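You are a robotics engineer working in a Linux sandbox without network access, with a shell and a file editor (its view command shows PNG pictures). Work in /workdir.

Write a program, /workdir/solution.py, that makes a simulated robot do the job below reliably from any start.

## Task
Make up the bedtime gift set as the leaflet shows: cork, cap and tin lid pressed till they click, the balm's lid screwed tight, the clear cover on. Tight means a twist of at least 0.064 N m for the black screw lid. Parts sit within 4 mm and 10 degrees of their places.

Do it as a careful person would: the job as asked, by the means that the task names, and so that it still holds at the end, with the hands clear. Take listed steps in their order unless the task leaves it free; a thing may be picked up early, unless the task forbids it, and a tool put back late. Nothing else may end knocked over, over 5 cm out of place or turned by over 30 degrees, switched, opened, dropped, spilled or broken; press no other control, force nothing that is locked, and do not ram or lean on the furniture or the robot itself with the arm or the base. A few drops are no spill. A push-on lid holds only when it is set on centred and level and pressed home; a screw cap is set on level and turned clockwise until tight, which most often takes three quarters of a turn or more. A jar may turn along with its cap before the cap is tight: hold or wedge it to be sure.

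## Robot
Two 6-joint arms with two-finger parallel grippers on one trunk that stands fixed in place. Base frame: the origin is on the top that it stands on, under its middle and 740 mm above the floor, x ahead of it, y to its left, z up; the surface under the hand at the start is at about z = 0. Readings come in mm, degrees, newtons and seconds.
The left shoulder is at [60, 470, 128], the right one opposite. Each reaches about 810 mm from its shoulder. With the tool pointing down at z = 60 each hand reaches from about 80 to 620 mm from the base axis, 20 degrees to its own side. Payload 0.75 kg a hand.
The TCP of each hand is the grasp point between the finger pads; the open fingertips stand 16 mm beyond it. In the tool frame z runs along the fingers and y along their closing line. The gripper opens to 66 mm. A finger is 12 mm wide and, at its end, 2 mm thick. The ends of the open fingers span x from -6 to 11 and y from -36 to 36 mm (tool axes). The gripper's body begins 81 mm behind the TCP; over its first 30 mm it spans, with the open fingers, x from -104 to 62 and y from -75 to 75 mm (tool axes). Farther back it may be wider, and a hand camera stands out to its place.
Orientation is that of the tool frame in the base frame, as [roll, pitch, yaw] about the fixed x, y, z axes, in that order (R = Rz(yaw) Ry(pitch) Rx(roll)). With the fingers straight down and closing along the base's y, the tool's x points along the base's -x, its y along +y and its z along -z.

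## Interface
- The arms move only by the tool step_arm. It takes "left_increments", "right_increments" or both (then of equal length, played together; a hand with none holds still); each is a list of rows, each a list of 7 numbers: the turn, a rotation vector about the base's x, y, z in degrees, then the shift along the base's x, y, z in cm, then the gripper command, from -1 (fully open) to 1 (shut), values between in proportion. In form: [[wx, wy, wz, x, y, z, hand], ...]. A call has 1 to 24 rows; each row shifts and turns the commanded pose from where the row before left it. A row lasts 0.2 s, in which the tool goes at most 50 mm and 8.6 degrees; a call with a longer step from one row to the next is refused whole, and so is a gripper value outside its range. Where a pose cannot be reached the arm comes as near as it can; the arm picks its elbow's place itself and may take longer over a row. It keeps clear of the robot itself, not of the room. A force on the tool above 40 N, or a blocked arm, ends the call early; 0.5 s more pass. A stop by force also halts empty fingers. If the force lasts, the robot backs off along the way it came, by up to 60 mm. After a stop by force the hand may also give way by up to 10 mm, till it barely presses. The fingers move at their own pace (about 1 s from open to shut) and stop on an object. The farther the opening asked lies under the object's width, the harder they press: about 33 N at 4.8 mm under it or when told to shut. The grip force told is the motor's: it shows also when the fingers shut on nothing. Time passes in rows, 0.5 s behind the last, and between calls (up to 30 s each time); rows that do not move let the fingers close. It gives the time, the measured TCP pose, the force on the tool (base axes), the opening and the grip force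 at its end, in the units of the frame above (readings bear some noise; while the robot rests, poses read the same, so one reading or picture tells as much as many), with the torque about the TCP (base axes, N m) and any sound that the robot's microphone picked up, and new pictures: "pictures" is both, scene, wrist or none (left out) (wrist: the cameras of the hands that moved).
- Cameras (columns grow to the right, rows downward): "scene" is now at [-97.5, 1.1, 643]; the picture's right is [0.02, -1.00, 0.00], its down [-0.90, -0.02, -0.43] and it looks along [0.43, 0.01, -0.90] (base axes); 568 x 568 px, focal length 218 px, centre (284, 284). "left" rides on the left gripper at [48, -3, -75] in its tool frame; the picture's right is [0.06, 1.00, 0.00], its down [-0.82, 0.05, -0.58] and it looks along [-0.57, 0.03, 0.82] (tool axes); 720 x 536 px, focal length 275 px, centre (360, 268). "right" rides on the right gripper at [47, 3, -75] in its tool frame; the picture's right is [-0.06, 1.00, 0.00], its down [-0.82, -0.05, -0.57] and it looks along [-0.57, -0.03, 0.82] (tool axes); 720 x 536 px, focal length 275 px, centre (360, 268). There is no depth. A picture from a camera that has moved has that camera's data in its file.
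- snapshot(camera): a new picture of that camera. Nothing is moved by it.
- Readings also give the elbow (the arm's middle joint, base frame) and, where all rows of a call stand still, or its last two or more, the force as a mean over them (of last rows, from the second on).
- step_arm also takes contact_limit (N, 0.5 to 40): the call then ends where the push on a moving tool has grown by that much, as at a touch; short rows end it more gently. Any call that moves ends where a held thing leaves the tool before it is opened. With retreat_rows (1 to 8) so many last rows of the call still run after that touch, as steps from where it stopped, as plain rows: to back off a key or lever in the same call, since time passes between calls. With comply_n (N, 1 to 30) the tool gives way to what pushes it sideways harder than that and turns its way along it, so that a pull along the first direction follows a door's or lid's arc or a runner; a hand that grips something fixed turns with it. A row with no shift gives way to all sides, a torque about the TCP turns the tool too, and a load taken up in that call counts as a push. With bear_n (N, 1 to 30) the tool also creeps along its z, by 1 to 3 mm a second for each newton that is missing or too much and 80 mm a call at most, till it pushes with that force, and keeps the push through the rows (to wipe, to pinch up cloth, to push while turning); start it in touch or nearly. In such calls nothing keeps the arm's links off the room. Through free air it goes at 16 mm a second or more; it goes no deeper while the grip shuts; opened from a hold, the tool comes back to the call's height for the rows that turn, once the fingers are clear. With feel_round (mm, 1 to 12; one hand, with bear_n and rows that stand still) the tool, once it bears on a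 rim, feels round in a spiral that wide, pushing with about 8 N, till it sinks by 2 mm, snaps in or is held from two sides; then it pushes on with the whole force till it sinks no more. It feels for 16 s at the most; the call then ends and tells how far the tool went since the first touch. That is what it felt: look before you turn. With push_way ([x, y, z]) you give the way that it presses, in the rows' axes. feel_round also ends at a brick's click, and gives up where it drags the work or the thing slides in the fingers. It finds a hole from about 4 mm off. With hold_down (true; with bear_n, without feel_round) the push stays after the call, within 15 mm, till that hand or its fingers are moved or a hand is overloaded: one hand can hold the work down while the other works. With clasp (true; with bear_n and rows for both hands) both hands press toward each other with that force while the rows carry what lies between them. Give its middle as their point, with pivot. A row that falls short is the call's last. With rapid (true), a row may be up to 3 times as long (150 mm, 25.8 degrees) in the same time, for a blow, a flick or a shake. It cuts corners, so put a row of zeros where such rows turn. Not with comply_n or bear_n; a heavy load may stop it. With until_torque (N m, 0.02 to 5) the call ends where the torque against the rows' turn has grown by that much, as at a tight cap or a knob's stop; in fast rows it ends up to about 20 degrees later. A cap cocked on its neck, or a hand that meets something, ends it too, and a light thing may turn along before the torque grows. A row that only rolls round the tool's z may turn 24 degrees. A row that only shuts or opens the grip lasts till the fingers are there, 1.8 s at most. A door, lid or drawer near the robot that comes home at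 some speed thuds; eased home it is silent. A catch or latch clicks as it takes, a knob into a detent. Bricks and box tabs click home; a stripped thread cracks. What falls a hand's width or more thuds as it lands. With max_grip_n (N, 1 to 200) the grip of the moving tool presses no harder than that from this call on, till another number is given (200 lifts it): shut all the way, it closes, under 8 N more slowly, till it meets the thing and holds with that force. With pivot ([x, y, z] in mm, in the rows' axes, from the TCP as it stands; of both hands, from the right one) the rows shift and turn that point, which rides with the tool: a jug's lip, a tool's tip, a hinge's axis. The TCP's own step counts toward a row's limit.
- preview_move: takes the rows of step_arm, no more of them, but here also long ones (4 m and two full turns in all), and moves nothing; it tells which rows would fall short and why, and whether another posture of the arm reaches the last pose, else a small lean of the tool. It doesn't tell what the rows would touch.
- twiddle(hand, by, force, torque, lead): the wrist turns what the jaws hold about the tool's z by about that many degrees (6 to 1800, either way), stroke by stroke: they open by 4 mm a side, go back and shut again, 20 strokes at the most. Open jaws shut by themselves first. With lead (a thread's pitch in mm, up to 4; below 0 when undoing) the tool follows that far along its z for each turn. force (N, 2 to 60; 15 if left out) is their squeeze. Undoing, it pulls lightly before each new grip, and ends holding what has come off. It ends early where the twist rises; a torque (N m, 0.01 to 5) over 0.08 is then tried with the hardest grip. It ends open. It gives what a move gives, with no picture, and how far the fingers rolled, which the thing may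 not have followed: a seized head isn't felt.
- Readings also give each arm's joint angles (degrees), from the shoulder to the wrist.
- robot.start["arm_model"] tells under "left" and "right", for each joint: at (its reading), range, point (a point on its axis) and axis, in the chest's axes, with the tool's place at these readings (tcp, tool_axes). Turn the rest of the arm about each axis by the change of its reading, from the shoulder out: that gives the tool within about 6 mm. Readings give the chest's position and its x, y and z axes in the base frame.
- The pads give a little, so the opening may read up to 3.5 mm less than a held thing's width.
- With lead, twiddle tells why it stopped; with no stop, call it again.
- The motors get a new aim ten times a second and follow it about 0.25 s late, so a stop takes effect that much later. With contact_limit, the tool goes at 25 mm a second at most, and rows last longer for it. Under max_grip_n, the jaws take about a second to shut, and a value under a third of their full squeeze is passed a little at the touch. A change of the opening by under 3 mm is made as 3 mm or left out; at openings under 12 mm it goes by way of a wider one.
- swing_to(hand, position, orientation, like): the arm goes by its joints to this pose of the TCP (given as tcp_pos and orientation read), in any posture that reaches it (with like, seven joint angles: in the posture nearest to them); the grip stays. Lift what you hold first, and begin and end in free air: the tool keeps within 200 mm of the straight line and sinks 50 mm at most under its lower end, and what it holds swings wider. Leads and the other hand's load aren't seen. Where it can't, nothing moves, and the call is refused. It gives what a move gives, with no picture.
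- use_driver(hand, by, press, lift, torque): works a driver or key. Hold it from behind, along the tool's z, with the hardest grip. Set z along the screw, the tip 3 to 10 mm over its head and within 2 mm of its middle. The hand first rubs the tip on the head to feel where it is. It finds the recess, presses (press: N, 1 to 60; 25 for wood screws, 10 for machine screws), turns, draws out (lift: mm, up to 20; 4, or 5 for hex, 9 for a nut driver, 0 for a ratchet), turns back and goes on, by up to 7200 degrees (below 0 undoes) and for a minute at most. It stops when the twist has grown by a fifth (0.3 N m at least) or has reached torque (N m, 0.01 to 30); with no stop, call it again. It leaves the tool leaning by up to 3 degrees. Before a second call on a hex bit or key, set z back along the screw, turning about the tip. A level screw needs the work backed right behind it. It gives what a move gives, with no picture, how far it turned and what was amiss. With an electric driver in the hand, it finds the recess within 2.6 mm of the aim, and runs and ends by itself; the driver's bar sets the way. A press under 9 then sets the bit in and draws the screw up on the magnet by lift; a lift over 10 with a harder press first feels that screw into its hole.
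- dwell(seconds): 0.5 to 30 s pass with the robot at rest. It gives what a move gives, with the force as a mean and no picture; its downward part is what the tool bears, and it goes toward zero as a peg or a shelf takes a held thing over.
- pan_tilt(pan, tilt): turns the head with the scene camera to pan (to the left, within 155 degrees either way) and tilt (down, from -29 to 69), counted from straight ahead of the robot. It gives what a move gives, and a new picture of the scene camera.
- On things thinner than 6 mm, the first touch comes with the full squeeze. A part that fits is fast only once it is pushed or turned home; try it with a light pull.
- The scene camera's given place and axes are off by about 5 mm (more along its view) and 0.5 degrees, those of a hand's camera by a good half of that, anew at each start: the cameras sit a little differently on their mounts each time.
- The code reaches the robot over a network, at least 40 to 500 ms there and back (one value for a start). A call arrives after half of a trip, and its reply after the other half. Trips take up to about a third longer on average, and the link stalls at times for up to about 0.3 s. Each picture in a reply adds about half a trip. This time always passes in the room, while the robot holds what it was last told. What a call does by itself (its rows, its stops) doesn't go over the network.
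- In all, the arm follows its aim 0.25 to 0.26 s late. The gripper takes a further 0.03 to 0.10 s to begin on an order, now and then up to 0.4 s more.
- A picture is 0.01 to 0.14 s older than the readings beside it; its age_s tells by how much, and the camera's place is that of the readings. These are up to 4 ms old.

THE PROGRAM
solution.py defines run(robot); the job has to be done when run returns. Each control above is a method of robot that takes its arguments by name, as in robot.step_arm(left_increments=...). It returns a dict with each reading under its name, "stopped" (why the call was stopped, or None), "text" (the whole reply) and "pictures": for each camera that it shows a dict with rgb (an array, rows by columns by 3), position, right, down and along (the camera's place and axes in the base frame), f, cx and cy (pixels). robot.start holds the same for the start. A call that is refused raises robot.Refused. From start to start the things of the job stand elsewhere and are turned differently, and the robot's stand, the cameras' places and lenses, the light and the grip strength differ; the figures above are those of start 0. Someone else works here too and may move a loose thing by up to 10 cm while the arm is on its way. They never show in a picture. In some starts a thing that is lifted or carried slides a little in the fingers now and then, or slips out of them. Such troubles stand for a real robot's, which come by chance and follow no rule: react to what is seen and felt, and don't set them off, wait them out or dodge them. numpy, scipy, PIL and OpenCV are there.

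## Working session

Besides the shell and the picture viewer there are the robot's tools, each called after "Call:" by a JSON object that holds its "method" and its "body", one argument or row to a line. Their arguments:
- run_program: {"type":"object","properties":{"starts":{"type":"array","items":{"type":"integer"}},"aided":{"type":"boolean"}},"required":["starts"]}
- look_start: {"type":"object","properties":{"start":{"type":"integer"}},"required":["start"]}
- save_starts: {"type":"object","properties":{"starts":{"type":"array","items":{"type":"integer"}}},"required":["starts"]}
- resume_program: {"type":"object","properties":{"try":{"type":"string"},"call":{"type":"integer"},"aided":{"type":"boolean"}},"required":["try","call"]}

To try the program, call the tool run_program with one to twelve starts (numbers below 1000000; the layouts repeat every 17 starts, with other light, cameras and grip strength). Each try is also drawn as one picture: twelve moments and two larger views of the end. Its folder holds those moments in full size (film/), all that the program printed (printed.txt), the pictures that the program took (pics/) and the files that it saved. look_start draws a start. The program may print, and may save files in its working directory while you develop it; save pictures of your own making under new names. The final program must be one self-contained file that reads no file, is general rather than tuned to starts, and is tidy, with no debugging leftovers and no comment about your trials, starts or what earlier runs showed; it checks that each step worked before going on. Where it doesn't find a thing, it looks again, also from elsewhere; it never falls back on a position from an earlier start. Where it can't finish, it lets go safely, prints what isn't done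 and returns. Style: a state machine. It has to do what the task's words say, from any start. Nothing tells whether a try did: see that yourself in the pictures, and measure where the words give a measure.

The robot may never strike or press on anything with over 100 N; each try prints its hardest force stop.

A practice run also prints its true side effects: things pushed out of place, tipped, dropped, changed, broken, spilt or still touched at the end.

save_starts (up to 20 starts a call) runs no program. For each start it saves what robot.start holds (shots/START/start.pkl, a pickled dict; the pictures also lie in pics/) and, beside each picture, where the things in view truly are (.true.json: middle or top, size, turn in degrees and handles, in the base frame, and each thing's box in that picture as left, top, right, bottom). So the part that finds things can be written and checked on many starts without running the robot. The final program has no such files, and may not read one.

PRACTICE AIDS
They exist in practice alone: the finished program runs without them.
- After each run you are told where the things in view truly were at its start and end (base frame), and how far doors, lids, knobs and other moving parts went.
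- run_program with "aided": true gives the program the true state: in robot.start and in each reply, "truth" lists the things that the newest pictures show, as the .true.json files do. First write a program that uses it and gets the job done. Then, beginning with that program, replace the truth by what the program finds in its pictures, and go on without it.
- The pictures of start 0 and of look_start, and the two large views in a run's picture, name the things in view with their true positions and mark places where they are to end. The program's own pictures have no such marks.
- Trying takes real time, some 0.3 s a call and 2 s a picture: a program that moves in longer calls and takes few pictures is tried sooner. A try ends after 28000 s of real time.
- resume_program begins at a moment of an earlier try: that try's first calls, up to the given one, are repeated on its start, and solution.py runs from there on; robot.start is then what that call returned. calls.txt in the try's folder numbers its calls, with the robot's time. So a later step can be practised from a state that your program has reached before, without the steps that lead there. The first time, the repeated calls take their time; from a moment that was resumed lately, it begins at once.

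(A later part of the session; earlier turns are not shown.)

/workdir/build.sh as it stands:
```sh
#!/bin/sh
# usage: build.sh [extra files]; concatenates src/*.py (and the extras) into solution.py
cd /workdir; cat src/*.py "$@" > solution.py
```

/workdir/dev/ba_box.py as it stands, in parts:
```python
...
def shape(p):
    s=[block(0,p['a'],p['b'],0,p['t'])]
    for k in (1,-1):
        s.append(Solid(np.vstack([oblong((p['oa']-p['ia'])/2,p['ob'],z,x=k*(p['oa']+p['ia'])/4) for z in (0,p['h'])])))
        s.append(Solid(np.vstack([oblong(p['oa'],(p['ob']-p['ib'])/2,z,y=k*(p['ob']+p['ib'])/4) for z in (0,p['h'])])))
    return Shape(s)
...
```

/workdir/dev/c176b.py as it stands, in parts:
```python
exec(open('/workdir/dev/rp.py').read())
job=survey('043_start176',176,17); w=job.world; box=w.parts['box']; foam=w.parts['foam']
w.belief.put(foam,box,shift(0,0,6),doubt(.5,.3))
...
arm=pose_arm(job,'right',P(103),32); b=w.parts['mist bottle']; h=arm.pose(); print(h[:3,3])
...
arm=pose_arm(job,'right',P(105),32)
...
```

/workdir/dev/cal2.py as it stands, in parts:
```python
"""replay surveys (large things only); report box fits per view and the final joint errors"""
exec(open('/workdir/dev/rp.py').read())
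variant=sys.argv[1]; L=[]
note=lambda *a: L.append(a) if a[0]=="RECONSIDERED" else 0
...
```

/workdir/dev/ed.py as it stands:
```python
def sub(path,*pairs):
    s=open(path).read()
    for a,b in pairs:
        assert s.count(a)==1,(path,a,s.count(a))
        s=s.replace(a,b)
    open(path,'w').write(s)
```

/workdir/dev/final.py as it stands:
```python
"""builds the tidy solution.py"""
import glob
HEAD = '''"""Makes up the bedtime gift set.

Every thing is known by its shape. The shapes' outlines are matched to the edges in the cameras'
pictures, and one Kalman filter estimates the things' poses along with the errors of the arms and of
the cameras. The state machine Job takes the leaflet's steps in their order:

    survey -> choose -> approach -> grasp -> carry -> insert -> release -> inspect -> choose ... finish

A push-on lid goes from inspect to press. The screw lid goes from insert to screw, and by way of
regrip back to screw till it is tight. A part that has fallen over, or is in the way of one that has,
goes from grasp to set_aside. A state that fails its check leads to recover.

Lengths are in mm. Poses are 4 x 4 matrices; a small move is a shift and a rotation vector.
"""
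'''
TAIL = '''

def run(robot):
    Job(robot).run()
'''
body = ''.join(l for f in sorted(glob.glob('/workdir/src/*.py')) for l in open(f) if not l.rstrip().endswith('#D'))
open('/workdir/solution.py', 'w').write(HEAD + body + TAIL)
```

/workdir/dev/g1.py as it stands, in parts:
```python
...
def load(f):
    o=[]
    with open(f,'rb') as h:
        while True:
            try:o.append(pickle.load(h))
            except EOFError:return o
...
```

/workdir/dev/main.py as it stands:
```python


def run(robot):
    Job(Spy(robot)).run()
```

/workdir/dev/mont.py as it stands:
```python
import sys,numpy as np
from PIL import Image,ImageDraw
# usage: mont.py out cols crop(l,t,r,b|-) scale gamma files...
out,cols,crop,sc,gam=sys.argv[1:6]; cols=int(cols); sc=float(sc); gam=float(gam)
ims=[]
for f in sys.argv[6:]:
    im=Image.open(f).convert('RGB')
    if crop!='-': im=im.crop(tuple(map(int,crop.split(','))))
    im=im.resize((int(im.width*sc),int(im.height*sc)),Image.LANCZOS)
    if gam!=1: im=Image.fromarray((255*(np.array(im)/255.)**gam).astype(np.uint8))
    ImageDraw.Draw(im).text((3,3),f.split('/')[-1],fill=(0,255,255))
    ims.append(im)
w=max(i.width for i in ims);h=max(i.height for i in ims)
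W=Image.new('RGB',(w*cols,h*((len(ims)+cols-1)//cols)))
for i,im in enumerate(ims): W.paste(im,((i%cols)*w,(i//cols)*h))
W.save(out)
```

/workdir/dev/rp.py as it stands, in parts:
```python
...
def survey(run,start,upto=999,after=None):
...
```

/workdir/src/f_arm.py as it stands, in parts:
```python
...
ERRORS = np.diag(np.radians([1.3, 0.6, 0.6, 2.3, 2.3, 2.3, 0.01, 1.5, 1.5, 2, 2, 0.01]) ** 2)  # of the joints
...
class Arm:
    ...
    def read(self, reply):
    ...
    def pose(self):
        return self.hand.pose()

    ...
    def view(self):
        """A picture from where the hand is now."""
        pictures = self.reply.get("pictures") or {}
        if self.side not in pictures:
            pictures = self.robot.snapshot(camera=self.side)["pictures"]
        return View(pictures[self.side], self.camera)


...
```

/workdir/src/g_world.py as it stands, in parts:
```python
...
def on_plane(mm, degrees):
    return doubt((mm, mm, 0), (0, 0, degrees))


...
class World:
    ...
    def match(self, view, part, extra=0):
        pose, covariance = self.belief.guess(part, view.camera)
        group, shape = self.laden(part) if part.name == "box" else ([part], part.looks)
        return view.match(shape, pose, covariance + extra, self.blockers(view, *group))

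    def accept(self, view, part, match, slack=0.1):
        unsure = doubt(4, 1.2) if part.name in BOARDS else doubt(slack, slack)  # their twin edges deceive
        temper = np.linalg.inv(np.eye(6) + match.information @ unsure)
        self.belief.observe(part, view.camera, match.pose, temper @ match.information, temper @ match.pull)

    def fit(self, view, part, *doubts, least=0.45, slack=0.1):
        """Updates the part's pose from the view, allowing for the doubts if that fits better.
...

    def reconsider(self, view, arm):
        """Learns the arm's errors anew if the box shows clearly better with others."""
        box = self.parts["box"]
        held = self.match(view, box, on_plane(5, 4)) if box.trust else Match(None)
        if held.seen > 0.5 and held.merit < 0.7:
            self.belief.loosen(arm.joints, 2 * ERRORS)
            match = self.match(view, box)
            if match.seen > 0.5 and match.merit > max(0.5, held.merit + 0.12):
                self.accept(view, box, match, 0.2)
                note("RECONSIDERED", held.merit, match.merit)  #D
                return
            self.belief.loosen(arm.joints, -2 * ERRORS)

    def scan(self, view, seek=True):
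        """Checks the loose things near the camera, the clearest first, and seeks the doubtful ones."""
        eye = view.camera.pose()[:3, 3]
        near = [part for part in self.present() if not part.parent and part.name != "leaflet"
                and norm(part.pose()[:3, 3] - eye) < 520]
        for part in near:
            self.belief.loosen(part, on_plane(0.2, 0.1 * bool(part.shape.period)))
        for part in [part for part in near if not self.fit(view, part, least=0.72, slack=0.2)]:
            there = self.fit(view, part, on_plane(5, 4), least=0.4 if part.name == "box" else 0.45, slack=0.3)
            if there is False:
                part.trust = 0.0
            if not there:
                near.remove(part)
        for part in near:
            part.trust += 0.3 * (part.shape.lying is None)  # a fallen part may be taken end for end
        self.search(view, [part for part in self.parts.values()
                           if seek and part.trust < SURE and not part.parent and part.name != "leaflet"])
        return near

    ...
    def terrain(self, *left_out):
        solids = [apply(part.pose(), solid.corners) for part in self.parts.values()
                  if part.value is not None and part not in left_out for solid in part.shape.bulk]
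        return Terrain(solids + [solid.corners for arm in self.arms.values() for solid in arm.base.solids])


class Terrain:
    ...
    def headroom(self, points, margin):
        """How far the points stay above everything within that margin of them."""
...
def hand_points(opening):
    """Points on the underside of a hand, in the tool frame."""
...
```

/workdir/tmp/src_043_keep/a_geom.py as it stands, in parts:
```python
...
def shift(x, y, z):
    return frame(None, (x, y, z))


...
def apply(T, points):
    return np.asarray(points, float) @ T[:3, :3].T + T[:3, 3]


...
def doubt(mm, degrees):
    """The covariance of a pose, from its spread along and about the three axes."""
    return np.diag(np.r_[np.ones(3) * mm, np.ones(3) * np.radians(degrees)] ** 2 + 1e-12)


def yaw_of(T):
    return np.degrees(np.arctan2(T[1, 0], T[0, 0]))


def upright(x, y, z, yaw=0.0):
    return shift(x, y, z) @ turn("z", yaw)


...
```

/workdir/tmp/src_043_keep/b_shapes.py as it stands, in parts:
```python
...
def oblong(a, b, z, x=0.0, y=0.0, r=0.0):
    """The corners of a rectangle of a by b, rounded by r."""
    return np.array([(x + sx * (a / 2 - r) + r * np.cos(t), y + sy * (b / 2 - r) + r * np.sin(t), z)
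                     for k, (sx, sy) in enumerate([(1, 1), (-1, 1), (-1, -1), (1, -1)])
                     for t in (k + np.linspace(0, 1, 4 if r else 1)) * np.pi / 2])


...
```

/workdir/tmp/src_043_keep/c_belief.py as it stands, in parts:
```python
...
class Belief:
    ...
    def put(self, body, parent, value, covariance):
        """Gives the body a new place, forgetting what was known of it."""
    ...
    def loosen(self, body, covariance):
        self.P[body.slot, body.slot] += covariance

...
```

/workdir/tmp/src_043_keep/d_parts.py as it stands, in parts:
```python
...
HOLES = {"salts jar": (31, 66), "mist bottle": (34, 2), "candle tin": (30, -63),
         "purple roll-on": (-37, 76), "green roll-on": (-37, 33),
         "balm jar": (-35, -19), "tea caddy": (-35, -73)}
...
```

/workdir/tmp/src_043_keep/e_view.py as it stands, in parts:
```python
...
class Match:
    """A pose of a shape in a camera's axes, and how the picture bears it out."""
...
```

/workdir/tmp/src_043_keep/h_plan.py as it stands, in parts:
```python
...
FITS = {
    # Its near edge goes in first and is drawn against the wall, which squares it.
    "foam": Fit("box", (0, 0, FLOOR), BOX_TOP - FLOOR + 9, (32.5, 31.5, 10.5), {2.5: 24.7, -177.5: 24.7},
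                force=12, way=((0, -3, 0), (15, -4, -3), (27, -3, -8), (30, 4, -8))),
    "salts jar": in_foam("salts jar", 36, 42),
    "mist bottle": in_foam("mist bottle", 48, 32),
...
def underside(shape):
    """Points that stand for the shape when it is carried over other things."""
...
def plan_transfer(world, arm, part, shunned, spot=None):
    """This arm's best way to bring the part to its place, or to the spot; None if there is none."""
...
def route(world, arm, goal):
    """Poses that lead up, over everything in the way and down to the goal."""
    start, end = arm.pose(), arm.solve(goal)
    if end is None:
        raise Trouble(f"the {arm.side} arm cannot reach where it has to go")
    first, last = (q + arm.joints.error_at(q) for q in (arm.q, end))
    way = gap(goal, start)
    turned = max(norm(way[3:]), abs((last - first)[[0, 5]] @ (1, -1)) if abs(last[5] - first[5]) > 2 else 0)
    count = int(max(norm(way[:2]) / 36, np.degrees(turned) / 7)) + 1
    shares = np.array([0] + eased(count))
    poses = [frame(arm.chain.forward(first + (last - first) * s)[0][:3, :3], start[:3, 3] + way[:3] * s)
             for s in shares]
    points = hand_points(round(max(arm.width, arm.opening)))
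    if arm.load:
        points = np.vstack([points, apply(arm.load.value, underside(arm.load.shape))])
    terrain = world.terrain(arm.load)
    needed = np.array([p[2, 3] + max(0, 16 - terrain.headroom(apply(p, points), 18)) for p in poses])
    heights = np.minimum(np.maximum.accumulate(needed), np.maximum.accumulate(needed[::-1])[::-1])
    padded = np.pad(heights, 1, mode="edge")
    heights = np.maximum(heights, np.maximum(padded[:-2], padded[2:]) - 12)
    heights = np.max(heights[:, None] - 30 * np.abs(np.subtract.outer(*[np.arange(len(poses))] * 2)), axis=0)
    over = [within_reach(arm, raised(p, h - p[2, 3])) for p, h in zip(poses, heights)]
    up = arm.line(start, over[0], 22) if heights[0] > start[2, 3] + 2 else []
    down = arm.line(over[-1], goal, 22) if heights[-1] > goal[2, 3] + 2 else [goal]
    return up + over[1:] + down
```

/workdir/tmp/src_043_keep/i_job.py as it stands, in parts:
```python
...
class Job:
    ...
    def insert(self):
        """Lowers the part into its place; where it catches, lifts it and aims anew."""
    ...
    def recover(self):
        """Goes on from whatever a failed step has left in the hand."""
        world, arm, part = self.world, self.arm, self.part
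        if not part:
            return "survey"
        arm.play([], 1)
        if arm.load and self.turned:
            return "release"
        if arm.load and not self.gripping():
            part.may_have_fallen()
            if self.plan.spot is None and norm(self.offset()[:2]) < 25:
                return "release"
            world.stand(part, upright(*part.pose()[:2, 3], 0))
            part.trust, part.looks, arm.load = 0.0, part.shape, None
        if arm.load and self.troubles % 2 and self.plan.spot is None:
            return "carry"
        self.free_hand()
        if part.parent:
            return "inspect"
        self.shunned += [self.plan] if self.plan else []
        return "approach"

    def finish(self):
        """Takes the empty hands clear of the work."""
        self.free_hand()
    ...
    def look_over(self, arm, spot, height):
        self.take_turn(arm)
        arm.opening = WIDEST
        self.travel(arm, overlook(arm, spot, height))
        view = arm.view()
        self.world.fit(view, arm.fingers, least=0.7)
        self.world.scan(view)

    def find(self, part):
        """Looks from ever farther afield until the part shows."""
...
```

```bash
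cd /workdir && python3 - <<'E'
import sys,re; sys.path.insert(0,'/workdir/dev')
from ed import sub
s=open('/workdir/src/g_world.py').read()
a=s.index('    def reconsider('); b=s.index('    def scan(')
s=s[:a]+'''    def reconsider(self, view, arm):
        """Learns the arm's errors anew if the box clearly seems to float, sink or lean."""
        box = self.parts["box"]
        held = self.match(view, box, on_plane(5, 4)) if box.trust else Match(None)
        if held.seen > 0.5 and held.merit < 0.7:
            free = self.match(view, box, doubt(12, 2.5))
            heights = apply(view.camera.pose() @ free.pose, oblong(148, 218, 0))[:, 2]
            note("free", held.merit, free.merit, heights)  #D
            if free.seen > 0.5 and free.merit > max(0.55, held.merit + 0.12) and np.abs(heights).max() > 5:
                self.belief.loosen(arm.joints, ERRORS)
                self.belief.loosen(box, on_plane(5, 4))
                self.accept(view, box, free, 0.2)
                note("RECONSIDERED", held.merit, free.merit)  #D

'''+s[b:]
open('/workdir/src/g_world.py','w').write(s)
sub('/workdir/src/i_job.py',
('''        self.world.fit(view, arm.fingers, least=0.7)
        self.world.scan(view)
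''','''        self.world.fit(view, arm.fingers, least=0.7)
        self.world.reconsider(view, arm)
        self.world.scan(view)
'''),
('''        self.shunned += [self.plan] if self.plan else []
        return "approach"
''','''        self.shunned += [self.plan] if self.plan else []
        if self.troubles > 1:
            self.look_over(arm, world.parts["box"].pose()[:2, 3], 170)
        return "approach"
'''))
sub('/workdir/src/h_plan.py',
('''    terrain = world.terrain(arm.load)
    needed = np.array([p[2, 3] + max(0, 16 - terrain.headroom(apply(p, points), 18)) for p in poses])
''','''    terrain = world.terrain(arm.load)
    above, around = (22, 34) if arm.load and arm.load.shape.radius < 60 else (16, 18)
    needed = np.array([p[2, 3] + max(0, above - terrain.headroom(apply(p, points), around)) for p in poses])
'''))
E
sed -i 's/above, around = (22, 34)/above, beside = (22, 34)/; s/apply(p, points), around))/apply(p, points), beside))/' src/h_plan.py
grep -n "def oblong" -A8 src/b_shapes.py; grep -n "radius" src/b_shapes.py
sed -i 's/^note=lambda.*/note=lambda *a: L.append(a) if a[0]=="RECONSIDERED" else print("    ",*a) if a[0]=="free" and a[2]>a[1]+.08 else 0/' dev/cal2.py
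export OMP_NUM_THREADS=1 OPENBLAS_NUM_THREADS=1
(python3 dev/cal2.py r 043 > tmp/cal_r.txt 2>&1 &) ; timeout 500 python3 dev/cal2.py r 026 > tmp/cal_r2.txt 2>&1; sleep 5; cat tmp/cal_r.txt tmp/cal_r2.txt
```

```text
113:def oblong(a, b, z, x=0.0, y=0.0, r=0.0):
114-    """The corners of a rectangle of a by b, rounded by r."""
115-    return np.array([(x + sx * (a / 2 - r) + r * np.cos(t), y + sy * (b / 2 - r) + r * np.sin(t), z)
116-                     for k, (sx, sy) in enumerate([(1, 1), (-1, 1), (-1, -1), (1, -1)])
117-                     for t in (k + np.linspace(0, 1, 4 if r else 1)) * np.pi / 2])
118-
119-
120-def loop(points):
121-    return np.stack([points, np.roll(points, -1, axis=0)], axis=1)
18:        self.radius = np.linalg.norm(self.corners - self.middle, axis=1).max()
31:        near = miss < self.radius + abs(grow)
52:        self.radius = np.linalg.norm(self.corners[:, :2], axis=1).max()
128:def bar(start, end, radius):
130:    knob = radius * np.vstack([np.eye(3), -np.eye(3), oblong(1.2, 1.2, 0.6), oblong(1.2, 1.2, -0.6)])
162 r0.79/0.6 r0.82/0.7 r0.81/0.7 l0.60/0.5 l0.73/0.7 l0.74/0.8 | l dz  1.1 chi  7.9 r dz  0.9 chi  3.7
163 r0.81/0.6 r0.64/0.6 r0.79/0.7 l0.74/0.6 l0.71/0.6 l0.70/0.8 | l dz  2.0 chi  0.6 r dz -2.4 chi  2.8
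167 r0.79/0.7 r0.84/0.6 r0.84/0.7 l0.50/0.4 l0.70/0.6 l0.66/1.0 | l dz  4.1 chi  2.1 r dz  0.0 chi  1.2
168 r0.77/0.8 r0.64/0.5 r0.80/0.7 l0.55/0.3 l0.62/0.7 l0.66/0.9 | l dz  1.8 chi  1.4 r dz  0.7 chi  4.9
169 r0.66/0.6 r0.79/0.7 r0.84/0.8 l0.80/0.4 l0.80/0.7 l0.88/1.0 | l dz  1.0 chi  3.1 r dz  2.0 chi  1.0
171 r0.74/0.2 r0.64/0.6 r0.72/0.8 l0.61/0.6 l0.73/0.9 l0.75/0.8 | l dz -3.7 chi  4.0 r dz  0.3 chi  6.5
172 r0.79/0.6 r0.82/0.8 r0.86/0.8 l0.59/0.4 l0.77/0.7 l0.81/0.9 | l dz  2.8 chi  2.3 r dz -0.4 chi  8.1
173 r0.68/0.6 r0.84/0.8 r0.87/0.8 l0.68/0.6 l0.81/0.6 l0.81/1.0 | l dz  0.5 chi  5.9 r dz  3.7 chi  6.1
174 r0.74/0.4 r0.82/0.7 r0.78/0.8 l0.81/0.5 l0.79/0.8 l0.76/0.8 | l dz  6.3 chi  3.4 r dz  1.2 chi  0.7
175 r0.78/0.6 r0.82/0.7 r0.88/0.8 l0.73/0.4 l0.77/0.6 l0.83/1.0 | l dz  3.4 chi  2.6 r dz  0.7 chi  2.0
176 r0.77/0.6 r0.79/0.7 r0.79/0.7 l0.58/0.3 l0.75/0.7 l0.73/0.9 | l dz -1.0 chi  3.2 r dz  3.9 chi  2.5
     free 0.5717236019879138 0.7259048295247756 [ 20.47  21.38  14.53  13.62]
120 r0.73/0.3 r0.61/0.7 r0.72/0.9R l0.58/0.4 l0.70/0.9 l0.74/0.8 | l dz -3.5 chi  4.7 r dz  0.6 chi  1.5
121 r0.71/0.6 r0.74/0.7 r0.77/0.7 l0.64/0.5 l0.78/0.7 l0.81/0.9 | l dz  2.8 chi  2.5 r dz  0.4 chi 10.8
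122 r0.62/0.6 r0.71/0.8 r0.69/0.8 l0.69/0.5 l0.78/0.6 l0.85/1.0 | l dz  0.5 chi  5.2 r dz  4.8 chi  6.1
123 r0.75/0.4 r0.83/0.7 r0.77/0.8 l0.76/0.5 l0.74/0.9 l0.69/0.8 | l dz  6.1 chi  2.6 r dz  1.3 chi  1.0
124 r0.77/0.6 r0.81/0.7 r0.88/0.8 l0.76/0.4 l0.77/0.7 l0.84/1.0 | l dz  2.9 chi  2.6 r dz  1.1 chi  2.4
     free 0.4474443382120792 0.6136577162683552 [-4.89 -4.5  -9.45 -9.84]
125 r0.62/0.5R r0.66/0.7 r0.62/0.7 l0.63/0.4 l0.77/0.7 l0.71/0.8 | l dz -1.0 chi  3.5 r dz  4.9 chi  3.8
126 r0.81/0.6 r0.75/0.6 r0.79/0.8 l0.73/0.4 l0.76/0.7 l0.84/0.8 | l dz -1.0 chi  2.9 r dz  1.5 chi  7.1
127 r0.73/0.8 r0.78/0.4 r0.73/0.8 l0.87/0.4 l0.68/0.8 l0.87/0.8 | l dz  0.3 chi  7.3 r dz  1.0 chi  2.6
128 r0.74/0.6 r0.81/0.6 r0.76/0.7 l0.64/0.5 l0.76/0.8 l0.78/0.9 | l dz  1.0 chi  8.2 r dz  1.0 chi  3.8
129 r0.69/0.5 r0.61/0.6 r0.74/0.7 l0.81/0.6 l0.84/0.6 l0.87/0.8 | l dz  1.7 chi  1.7 r dz -2.0 chi  2.5
130 r0.87/0.5 r0.81/0.9 r0.84/0.7 l0.58/0.4 l0.77/0.7 l0.74/0.8 | l dz -0.3 chi  1.1 r dz  1.6 chi  3.6
131 r0.82/0.4 r0.77/0.8 r0.82/0.7 l0.67/0.4 l0.71/0.8 l0.63/0.8 | l dz  0.1 chi  0.7 r dz -0.2 chi  5.1
```

```bash
cd /workdir && sleep 15; tail -3 tmp/cal_r.txt; cat > dev/c176c.py <<'E'
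exec(open('/workdir/dev/rp.py').read())
job=survey('043_start176',176,17); w=job.world; box=w.parts['box']; foam=w.parts['foam']
note=lambda *a:print(*a) if a[0]=='plan' else 0
for c in ((303,-45,-7.7),(336,-22,0)):
    w.belief.put(box,None,upright(*c[:2],0,c[2]),on_plane(1,1)); w.belief.put(foam,box,shift(0,0,6),doubt(.5,.3))
    for n,f in FITS.items():
        if n not in('foam','green roll-on','purple roll-on','cover'): w.belief.put(w.parts[n],w.parts[f.host],f.place,doubt(1,1))
    g=w.parts['green roll-on']; print(g.pose()[:3,3],yaw_of(g.pose()))
    plan_transfer(w,w.arms['right'],g,[])
E
python3 dev/c176c.py; cd runs/043_start176/pics; ls *.png | tail -42 | tr '\n' ' '
```

```text
     free 0.6861278525444603 0.8008713745719671 [ 4.34  5.48  9.68  8.54]
     free 0.40828304261303133 0.8399343859026385 [ 13.84  13.76  20.86  20.94]
177 r0.79/0.7 r0.79/0.6 r0.86/0.8 l0.69/0.4 l0.78/0.7 l0.85/0.8R | l dz -1.1 chi 15.3 r dz  1.6 chi  6.8
[ 366.21 -284.05   12.3 ] 3.999920462223743
plan right green roll-on cost 2.1240766216272062 yaw 48.99990499121682 37.300000000000004 lean 0.06148816974735554 spin 0.0 stretch 0.8732306163146445
[ 366.21 -284.05   12.3 ] 3.999920462223743
plan right green roll-on cost 2.6146231190999902 yaw 48.99990499121682 45.0 lean 0.06148816974735554 spin 0.0 stretch 0.9192550759794988
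330_right.png 347_right.png 348_right.png 349_right.png 350_right.png 351_right.png 352_right.png 353_right.png 354_right.png 357_right.png 362_right.png 363_right.png 364_right.png 366_right.png 371_right.png 373_right.png 374_right.png 376_right.png 378_right.png 380_right.png 381_right.png 387_right.png 389_right.png 390_right.png 392_right.png 393_right.png 394_right.png 397_right.png 398_right.png 400_right.png 401_right.png 405_right.png 407_right.png 409_left.png 410_left.png 412_left.png 414_left.png 415_left.png 417_left.png 418_left.png 420_left.png 422_left.png 
```

```bash
cd /workdir/runs/043_start176/pics; python3 - <<'E'
import glob,json,os
for f in sorted(glob.glob('*.json')):
    p=json.load(open(f))
    if 'position' in p and int(f[:3])>355: print(f[:3],*[round(x) for x in p['position']],end='; ')
E
python3 /workdir/dev/mont.py /workdir/tmp/m.png 4 160,0,560,340 1.1 0.8 008_right.png 371_right.png 373_right.png 374_right.png 376_right.png 378_right.png 381_right.png 389_right.png
```

```text
357 269 -364 131; 362 418 -489 135; 363 423 -488 101; 364 422 -488 72; 366 422 -488 95; 371 231 -315 216; 373 233 -314 180; 374 234 -314 145; 376 235 -314 170; 378 322 -23 193; 380 325 -24 164; 381 325 -24 164; 387 325 -22 137; 389 323 -23 193; 390 299 -532 204; 392 300 -531 170; 393 293 -532 171; 394 294 -533 134; 397 294 -533 158; 398 272 -6 177; 400 273 -4 151; 401 274 -3 151; 405 274 -3 125; 407 274 -5 177; 409 402 350 247; 410 400 349 214; 412 399 349 187; 414 399 349 211; 415 332 52 240; 417 335 54 212; 418 335 54 212; 420 335 53 182; 422 336 54 223; 
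```

View /workdir/tmp/m.png

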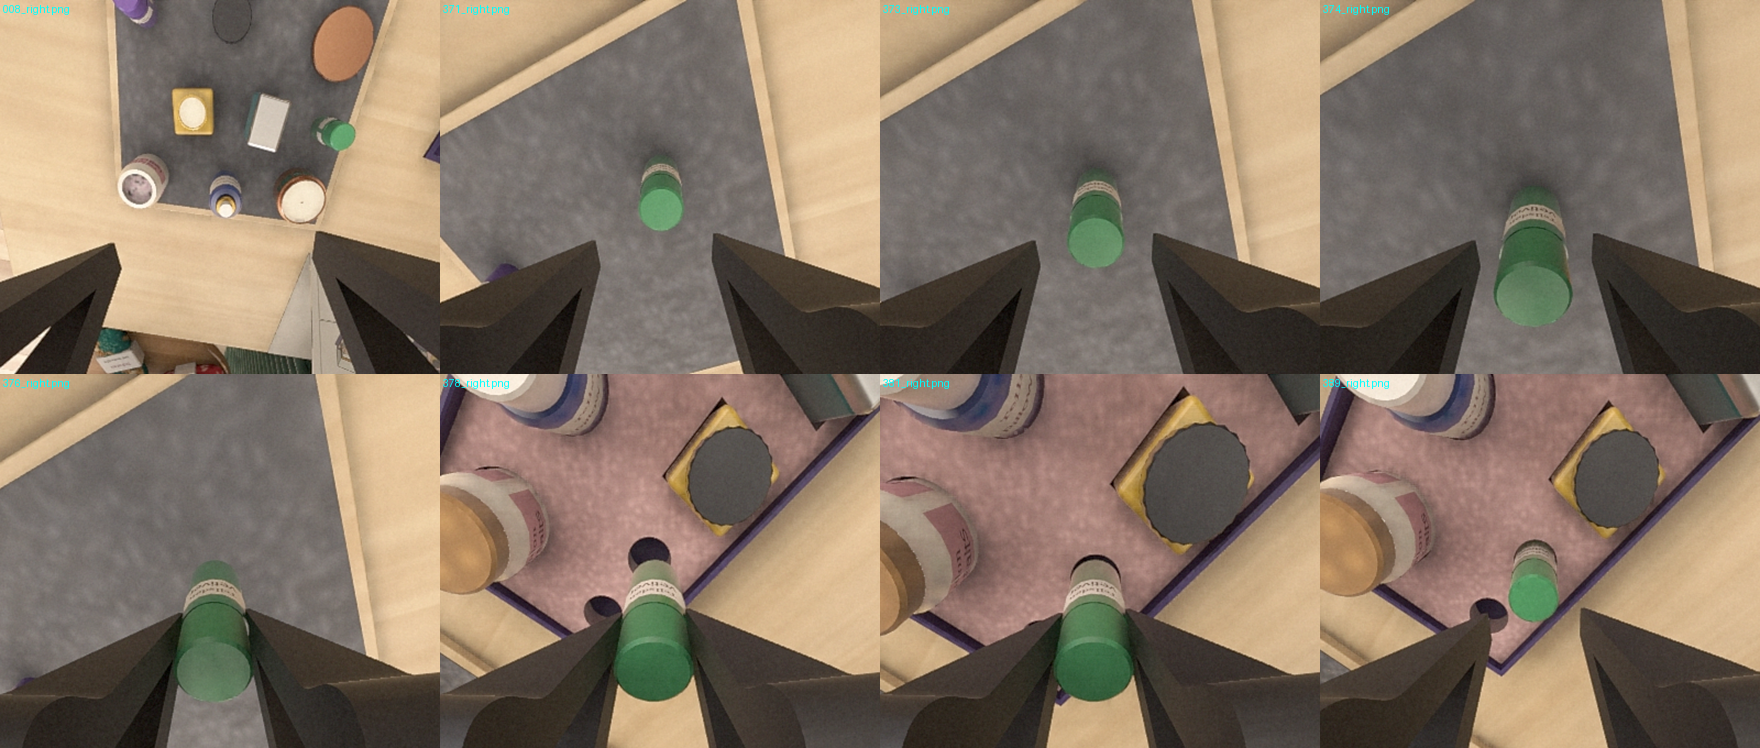

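```bash
cd /workdir && python3 - <<'E'
s=open('/workdir/src/h_plan.py').read()
a=s.index('    points = hand_points(round(max(arm.width'); b=s.index('    heights = np.minimum(np.maximum.accumulate')
s=s[:a]+'''    terrain = world.terrain(arm.load)

    def rise(points, above, beside):
        return np.array([max(0, above - terrain.headroom(apply(p, points), beside)) for p in poses])

    needed = rise(hand_points(round(max(arm.width, arm.opening))), 16, 18)
    if arm.load:  # a small one may hang lower than it seems
        margins = (22, 34) if arm.load.shape.radius < 60 else (16, 18)
        needed = np.maximum(needed, rise(apply(arm.load.value, underside(arm.load.shape)), *margins))
    needed = needed + [p[2, 3] for p in poses]
'''+s[b:]
open('/workdir/src/h_plan.py','w').write(s)
E
python3 dev/c176b.py | cut -c1-100; ./build.sh dev/trace.py dev/main.py; head -30 dev/fake.py; time timeout 400 python3 dev/fake.py 177 2>&1 | tail -8
```

```text
[ 157.46 -209.82   57.  ]
[ 168.   -200.19   83.61] foot [ 165.6  -201.1    26.62] local [-114.85 -173.05] [ 68.98  -5.11 125.
[ 179.08 -189.76   85.69] foot [ 176.68 -190.89   28.71] local [-105.24 -161.45] [ 67.75  -2.91 122.
[ 190.17 -179.34  101.1 ] foot [ 187.8  -180.68   44.11] local [ -95.59 -149.84] [ 66.63  -1.89 118.
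[ 201.26 -168.91  113.1 ] foot [ 198.95 -170.46   56.12] local [ -85.91 -138.22] [ 65.6   -0.38 113.
[ 212.34 -158.48  113.1 ] foot [ 210.13 -160.23   56.12] local [ -76.2  -126.59] [ 64.66   2.08 110.
[ 223.43 -148.05  113.11] foot [ 221.34 -149.99   56.13] local [ -66.46 -114.93] [ 63.78   4.55 107.
[ 234.51 -137.63  113.12] foot [ 232.58 -139.73   56.14] local [ -56.69 -103.26] [ 62.98   7.03 104.
[ 245.6  -127.2   113.12] foot [ 243.85 -129.45   56.15] local [-46.9  -91.56] [ 62.23   9.53 100.86
[ 256.69 -116.77  113.13] foot [ 255.15 -119.15   56.16] local [-37.09 -79.84] [61.53 12.06 97.3  -1
[ 267.77 -106.34  113.13] foot [ 266.46 -108.81   56.16] local [-27.26 -68.08] [60.88 14.63 93.58 -1
[278.86 -95.92 113.13] foot [277.79 -98.45  56.15] local [-17.42 -56.29] [ 60.28  17.25  89.67  -1.4
[289.94 -85.49 113.13] foot [289.14 -88.06  56.15] local [ -7.57 -44.48] [ 59.71  19.95  85.56  -1.3
[301.03 -75.06 113.13] foot [300.5  -77.64  56.15] local [  2.29 -32.62] [ 59.18  22.72  81.21  -1.3
[312.12 -64.63 113.13] foot [311.87 -67.18  56.14] local [ 12.15 -20.74] [ 58.69  25.62  76.57  -1.3
[323.2  -54.21 137.1 ] foot [323.23 -56.69  80.11] local [22.02 -8.82] [ 58.22  27.97  68.09  -1.3  
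[330.96 -46.91 149.1 ] foot [331.19 -49.33  92.11] local [28.91 -0.46] [ 57.91  30.19  62.11  -1.28 
[334.29 -43.78 149.15] foot [334.6  -46.17  92.15] local [ 31.87   3.13] [ 57.78  31.27  60.27  -1.2
[334.29 -43.78 131.98] foot [334.6  -46.17  74.99] local [ 31.87   3.13] [ 57.78  31.45  63.26  -1.2
[334.29 -43.78 119.97] foot [334.6  -46.17  62.97] local [ 31.87   3.13] [ 57.78  31.7   65.13  -1.2
[334.29 -43.78 114.82] foot [334.6  -46.17  57.83] local [ 31.87   3.13] [ 57.78  31.83  65.89  -1.2
"""kinematic dry run of solution.py: vision stubbed, truth from the saved start"""
import sys,pickle,json,glob,os,numpy as np
G={}; exec(compile(open('/workdir/solution.py').read(),'solution.py','exec'),G)
globals().update({k:v for k,v in G.items() if not k.startswith('__')})
class Fake:
    class Refused(Exception): pass
    def __init__(s,n):
        s.start=pickle.load(open(f'/workdir/shots/{n}/start.pkl','rb'))
        s.start['truth']=list({t['name']:t for f in glob.glob(f'/workdir/shots/{n}/pics/000_*.true.json') for t in json.load(open(f))['things']}.values())
        names=[t['name'] for t in s.start['truth']]
        for nm,c,top in (('gift goods board',[325,-360,6],12),('gift packaging board',[320,300,6],12),('gift set leaflet',[590,-30,133],265)):
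            if nm not in names: s.start['truth'].append(dict(name=nm,centre=c,yaw=-90,tilt=0,foot_top_z=[0,top]))
        s.r=dict(s.start); s.ch={a:Chain(s.start,a) for a in('left','right')}; s.q={a:s.ch[a].at.copy() for a in s.ch}; s.T={a:s.ch[a].forward(s.q[a])[0] for a in s.ch}; s.t=0
    def step_arm(s,**k):
        for a in s.ch:
            rows=k.get(a+'_increments')
            if not rows: continue
            assert 1<=len(rows)<=24
            for r in rows:
                assert norm(r[:3])<=8.6 and norm(r[3:6])<=5 and -1<=r[6]<=1
                s.T[a]=nudge(s.T[a],np.r_[np.array(r[3:6])*10,np.radians(r[:3])]); q=s.ch[a].inverse(s.T[a],s.q[a]); s.q[a]=s.q[a] if q is None else q
            s.t+=.2*len(rows)+.9; T=s.ch[a].forward(s.q[a])[0]
            s.r[a+'_tcp_pos']=T[:3,3].tolist(); s.r[a+'_orientation']=Rotation.from_matrix(T[:3,:3]).as_euler('xyz',degrees=True).tolist()
            s.r[a+'_joint angles']=np.insert(np.degrees(s.q[a]),2,0).tolist(); s.r[a+'_grip_width']=(1-r[6])*33; s.r[a+'_gripper_force']=20
            s.roll=getattr(s,'roll',0)+(-sum(x[2] for x in rows) if len(rows)<=3 and r[6]==1 and norm(rows[0][3:6])<.01 else 0); s.r[a+'_wrist_torque']=[0,0,.3 if s.roll>350 else .05]
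            s.r['heard']='snap' if r[6]==1 and len(rows)==4 else None
        s.r['time_s']=s.t; s.r.pop('arm_model',0); return dict(s.r)
    def twiddle(s,**k): return dict(s.r,text='tight')
    def swing_to(s,**k):
        a=k['hand']; s.q[a]=np.radians(k['like'])[JOINTS]; s.T[a]=T=s.ch[a].forward(s.q[a])[0]
    ~~~~~~~~~~~~~~~~~~~~~^^^^^^^^^^^
  File "solution.py", line 1157, in reconsider
    held = self.match(view, box, on_plane(5, 4)) if box.trust else Match(None)
           ~~~~~~~~~~^^^^^^^^^^^^^^^^^^^^^^^^^^^
  File "solution.py", line 1100, in match
    pose, covariance = self.belief.guess(part, view.camera)
                                               ^^^^^^^^^^^
AttributeError: 'V' object has no attribute 'camera'
real	0m0.744s
user	0m0.874s
sys	0m0.063s
```

```bash
cd /workdir && cp tmp/src_042/h_plan.py src/h_plan.py && python3 - <<'E'
import sys; sys.path.insert(0,'/workdir/dev')
from ed import sub
sub('/workdir/src/h_plan.py',
('''    needed = np.array([p[2, 3] + max(0, 16 - terrain.headroom(apply(p, points), 18)) for p in poses])
    heights = np.minimum(np.maximum.accumulate(needed), np.maximum.accumulate(needed[::-1])[::-1])
''','''    # A small load may hang lower than it seems, so it goes higher and rises earlier.
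    above, early = (22, 2) if arm.load and arm.load.shape.radius < 60 else (16, 0)
    needed = np.array([p[2, 3] + max(0, above - terrain.headroom(apply(p, points), 18)) for p in poses])
    needed = np.maximum(needed, np.pad(needed, (0, early), mode="edge")[early:])
    heights = np.minimum(np.maximum.accumulate(needed), np.maximum.accumulate(needed[::-1])[::-1])
'''))
E
python3 dev/c176b.py | cut -c1-80; grep -n "World\." dev/fake.py | cut -c1-200; sed -i 's/^World.scan=/World.reconsider=lambda *a:None\nWorld.scan=/' dev/fake.py; tail -12 dev/fake.py | cut -c1-220
```

```text
[ 157.46 -209.82   57.  ]
[ 156.91 -210.62   84.44] foot [ 154.55 -211.31   27.45] local [-124.43 -184.64]
[ 156.91 -210.62   85.69] foot [ 154.55 -211.31   28.7 ] local [-124.43 -184.64]
[ 168.   -200.19   87.77] foot [ 165.6  -201.1    30.78] local [-114.85 -173.05]
[ 179.08 -189.76  101.1 ] foot [ 176.68 -190.89   44.12] local [-105.24 -161.45]
[ 190.17 -179.34  113.1 ] foot [ 187.8  -180.68   56.12] local [ -95.59 -149.84]
[ 201.26 -168.91  113.11] foot [ 198.95 -170.46   56.13] local [ -85.91 -138.22]
[ 212.34 -158.48  113.12] foot [ 210.13 -160.23   56.14] local [ -76.2  -126.59]
[ 223.43 -148.05  113.12] foot [ 221.34 -149.99   56.15] local [ -66.46 -114.93]
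[ 234.51 -137.63  113.12] foot [ 232.58 -139.73   56.15] local [ -56.69 -103.26]
[ 245.6  -127.2   113.12] foot [ 243.85 -129.45   56.15] local [-46.9  -91.56] [
[ 256.69 -116.77  113.12] foot [ 255.15 -119.15   56.15] local [-37.09 -79.84] [
[ 267.77 -106.34  113.12] foot [ 266.46 -108.81   56.15] local [-27.26 -68.08] [
[278.86 -95.92 113.12] foot [277.79 -98.45  56.14] local [-17.42 -56.29] [ 60.28
[289.94 -85.49 113.12] foot [289.14 -88.06  56.14] local [ -7.57 -44.48] [ 59.71
[301.03 -75.06 113.12] foot [300.5  -77.64  56.14] local [  2.29 -32.62] [ 59.18
[312.12 -64.63 114.2 ] foot [311.87 -67.18  57.21] local [ 12.15 -20.74] [ 58.69
[323.2  -54.21 114.82] foot [323.23 -56.69  57.83] local [22.02 -8.82] [ 58.22  
[330.96 -46.91 114.82] foot [331.19 -49.33  57.83] local [28.91 -0.46] [ 57.91  
[334.29 -43.78 114.82] foot [334.6  -46.17  57.83] local [ 31.87   3.13] [ 57.78
[334.29 -43.78 114.82] foot [334.6  -46.17  57.83] local [ 31.87   3.13] [ 57.78
G['Arm'].view=lambda s:type('V',(),{'balance':lambda s:0})(); G['World'].fit_squash=G['World'].suppose_cocked=lambda *a:None; G['Shape'].squashed=lambda s,*a:s
G['Job'].gripping=lambda s:True
def glance(j,*a):
    for n,p in j.world.parts.items():
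        T=j.robot.pose(n)
        if p.value is None and T is not None: j.world.belief.put(p,None,T,doubt(1,1)); p.trust=1
G['Job'].glance=glance
G['checkpoint']=lambda *a:None
os.makedirs('/tmp/fake',exist_ok=True); os.chdir('/tmp/fake')
for n in map(int,sys.argv[1:]):
    open('log.txt','w'); f=Fake(n); t=time.process_time(); G['DEV']['calls']=0
    G['run'](f); print(n,'sim',round(f.t),'cpu',round(time.process_time()-t),'calls',G['DEV']['calls'],flush=True)
```

```bash
cd /workdir && sed -i "s/G\['World'\].fit_squash=/G['World'].reconsider=G['World'].fit_squash=/" dev/fake.py && ./build.sh dev/trace.py dev/main.py && export OMP_NUM_THREADS=1 OPENBLAS_NUM_THREADS=1 && time timeout 500 python3 dev/fake.py 177 176 0 3 5 13 2>&1 | tail -14; python3 dev/final.py; awk 'length>120' solution.py | wc -l; grep -c "note(\|trace_\|#D" solution.py; python3 -c "import solution"; cp solution.py tmp/final_046.py; rm -rf tmp/src_046; cp -r src tmp/src_046; diff tmp/final_042.py solution.py
```

```text
The gift set is made up.
177 sim 630 cpu 16 calls 292
The gift set is made up.
176 sim 630 cpu 12 calls 292
The gift set is made up.
0 sim 632 cpu 11 calls 293
The gift set is made up.
3 sim 628 cpu 11 calls 293
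The gift set is made up.
5 sim 632 cpu 12 calls 294
The gift set is made up.
13 sim 643 cpu 8 calls 291
0
0
797a798
> ERRORS = np.diag(np.radians([1.3, 0.6, 0.6, 2.3, 2.3, 2.3, 0.01, 1.5, 1.5, 2, 2, 0.01]) ** 2)  # of the joints
813,814c814
<         errors = np.radians([1.3, 0.6, 0.6, 2.3, 2.3, 2.3, 0.01, 1.5, 1.5, 2, 2, 0.01])
<         self.joints = belief.put(Joints(self.chain), None, np.zeros(12), np.diag(errors ** 2))
---
>         self.joints = belief.put(Joints(self.chain), None, np.zeros(12), ERRORS)
1162a1163,1174
>     def reconsider(self, view, arm):
>         """Learns the arm's errors anew if the box clearly seems to float, sink or lean."""
>         box = self.parts["box"]
>         held = self.match(view, box, on_plane(5, 4)) if box.trust else Match(None)
>         if held.seen > 0.5 and held.merit < 0.7:
>             free = self.match(view, box, doubt(12, 2.5))
>             heights = apply(view.camera.pose() @ free.pose, oblong(148, 218, 0))[:, 2]
>             if free.seen > 0.5 and free.merit > max(0.55, held.merit + 0.12) and np.abs(heights).max() > 5:
>                 self.belief.loosen(arm.joints, ERRORS)
>                 self.belief.loosen(box, on_plane(5, 4))
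>                 self.accept(view, box, free, 0.2)
> 
1547c1559,1562
<     needed = np.array([p[2, 3] + max(0, 16 - terrain.headroom(apply(p, points), 18)) for p in poses])
---
>     # A small load may hang lower than it seems, so it goes higher and rises earlier.
>     above, early = (22, 2) if arm.load and arm.load.shape.radius < 60 else (16, 0)
>     needed = np.array([p[2, 3] + max(0, above - terrain.headroom(apply(p, points), 18)) for p in poses])
>     needed = np.maximum(needed, np.pad(needed, (0, early), mode="edge")[early:])
1853a1869,1870
>         if self.troubles > 1:
>             self.look_over(arm, world.parts["box"].pose()[:2, 3], 170)
1884a1902
>         self.world.reconsider(view, arm)
real	1m10.595s
user	1m10.193s
sys	0m0.364s
```

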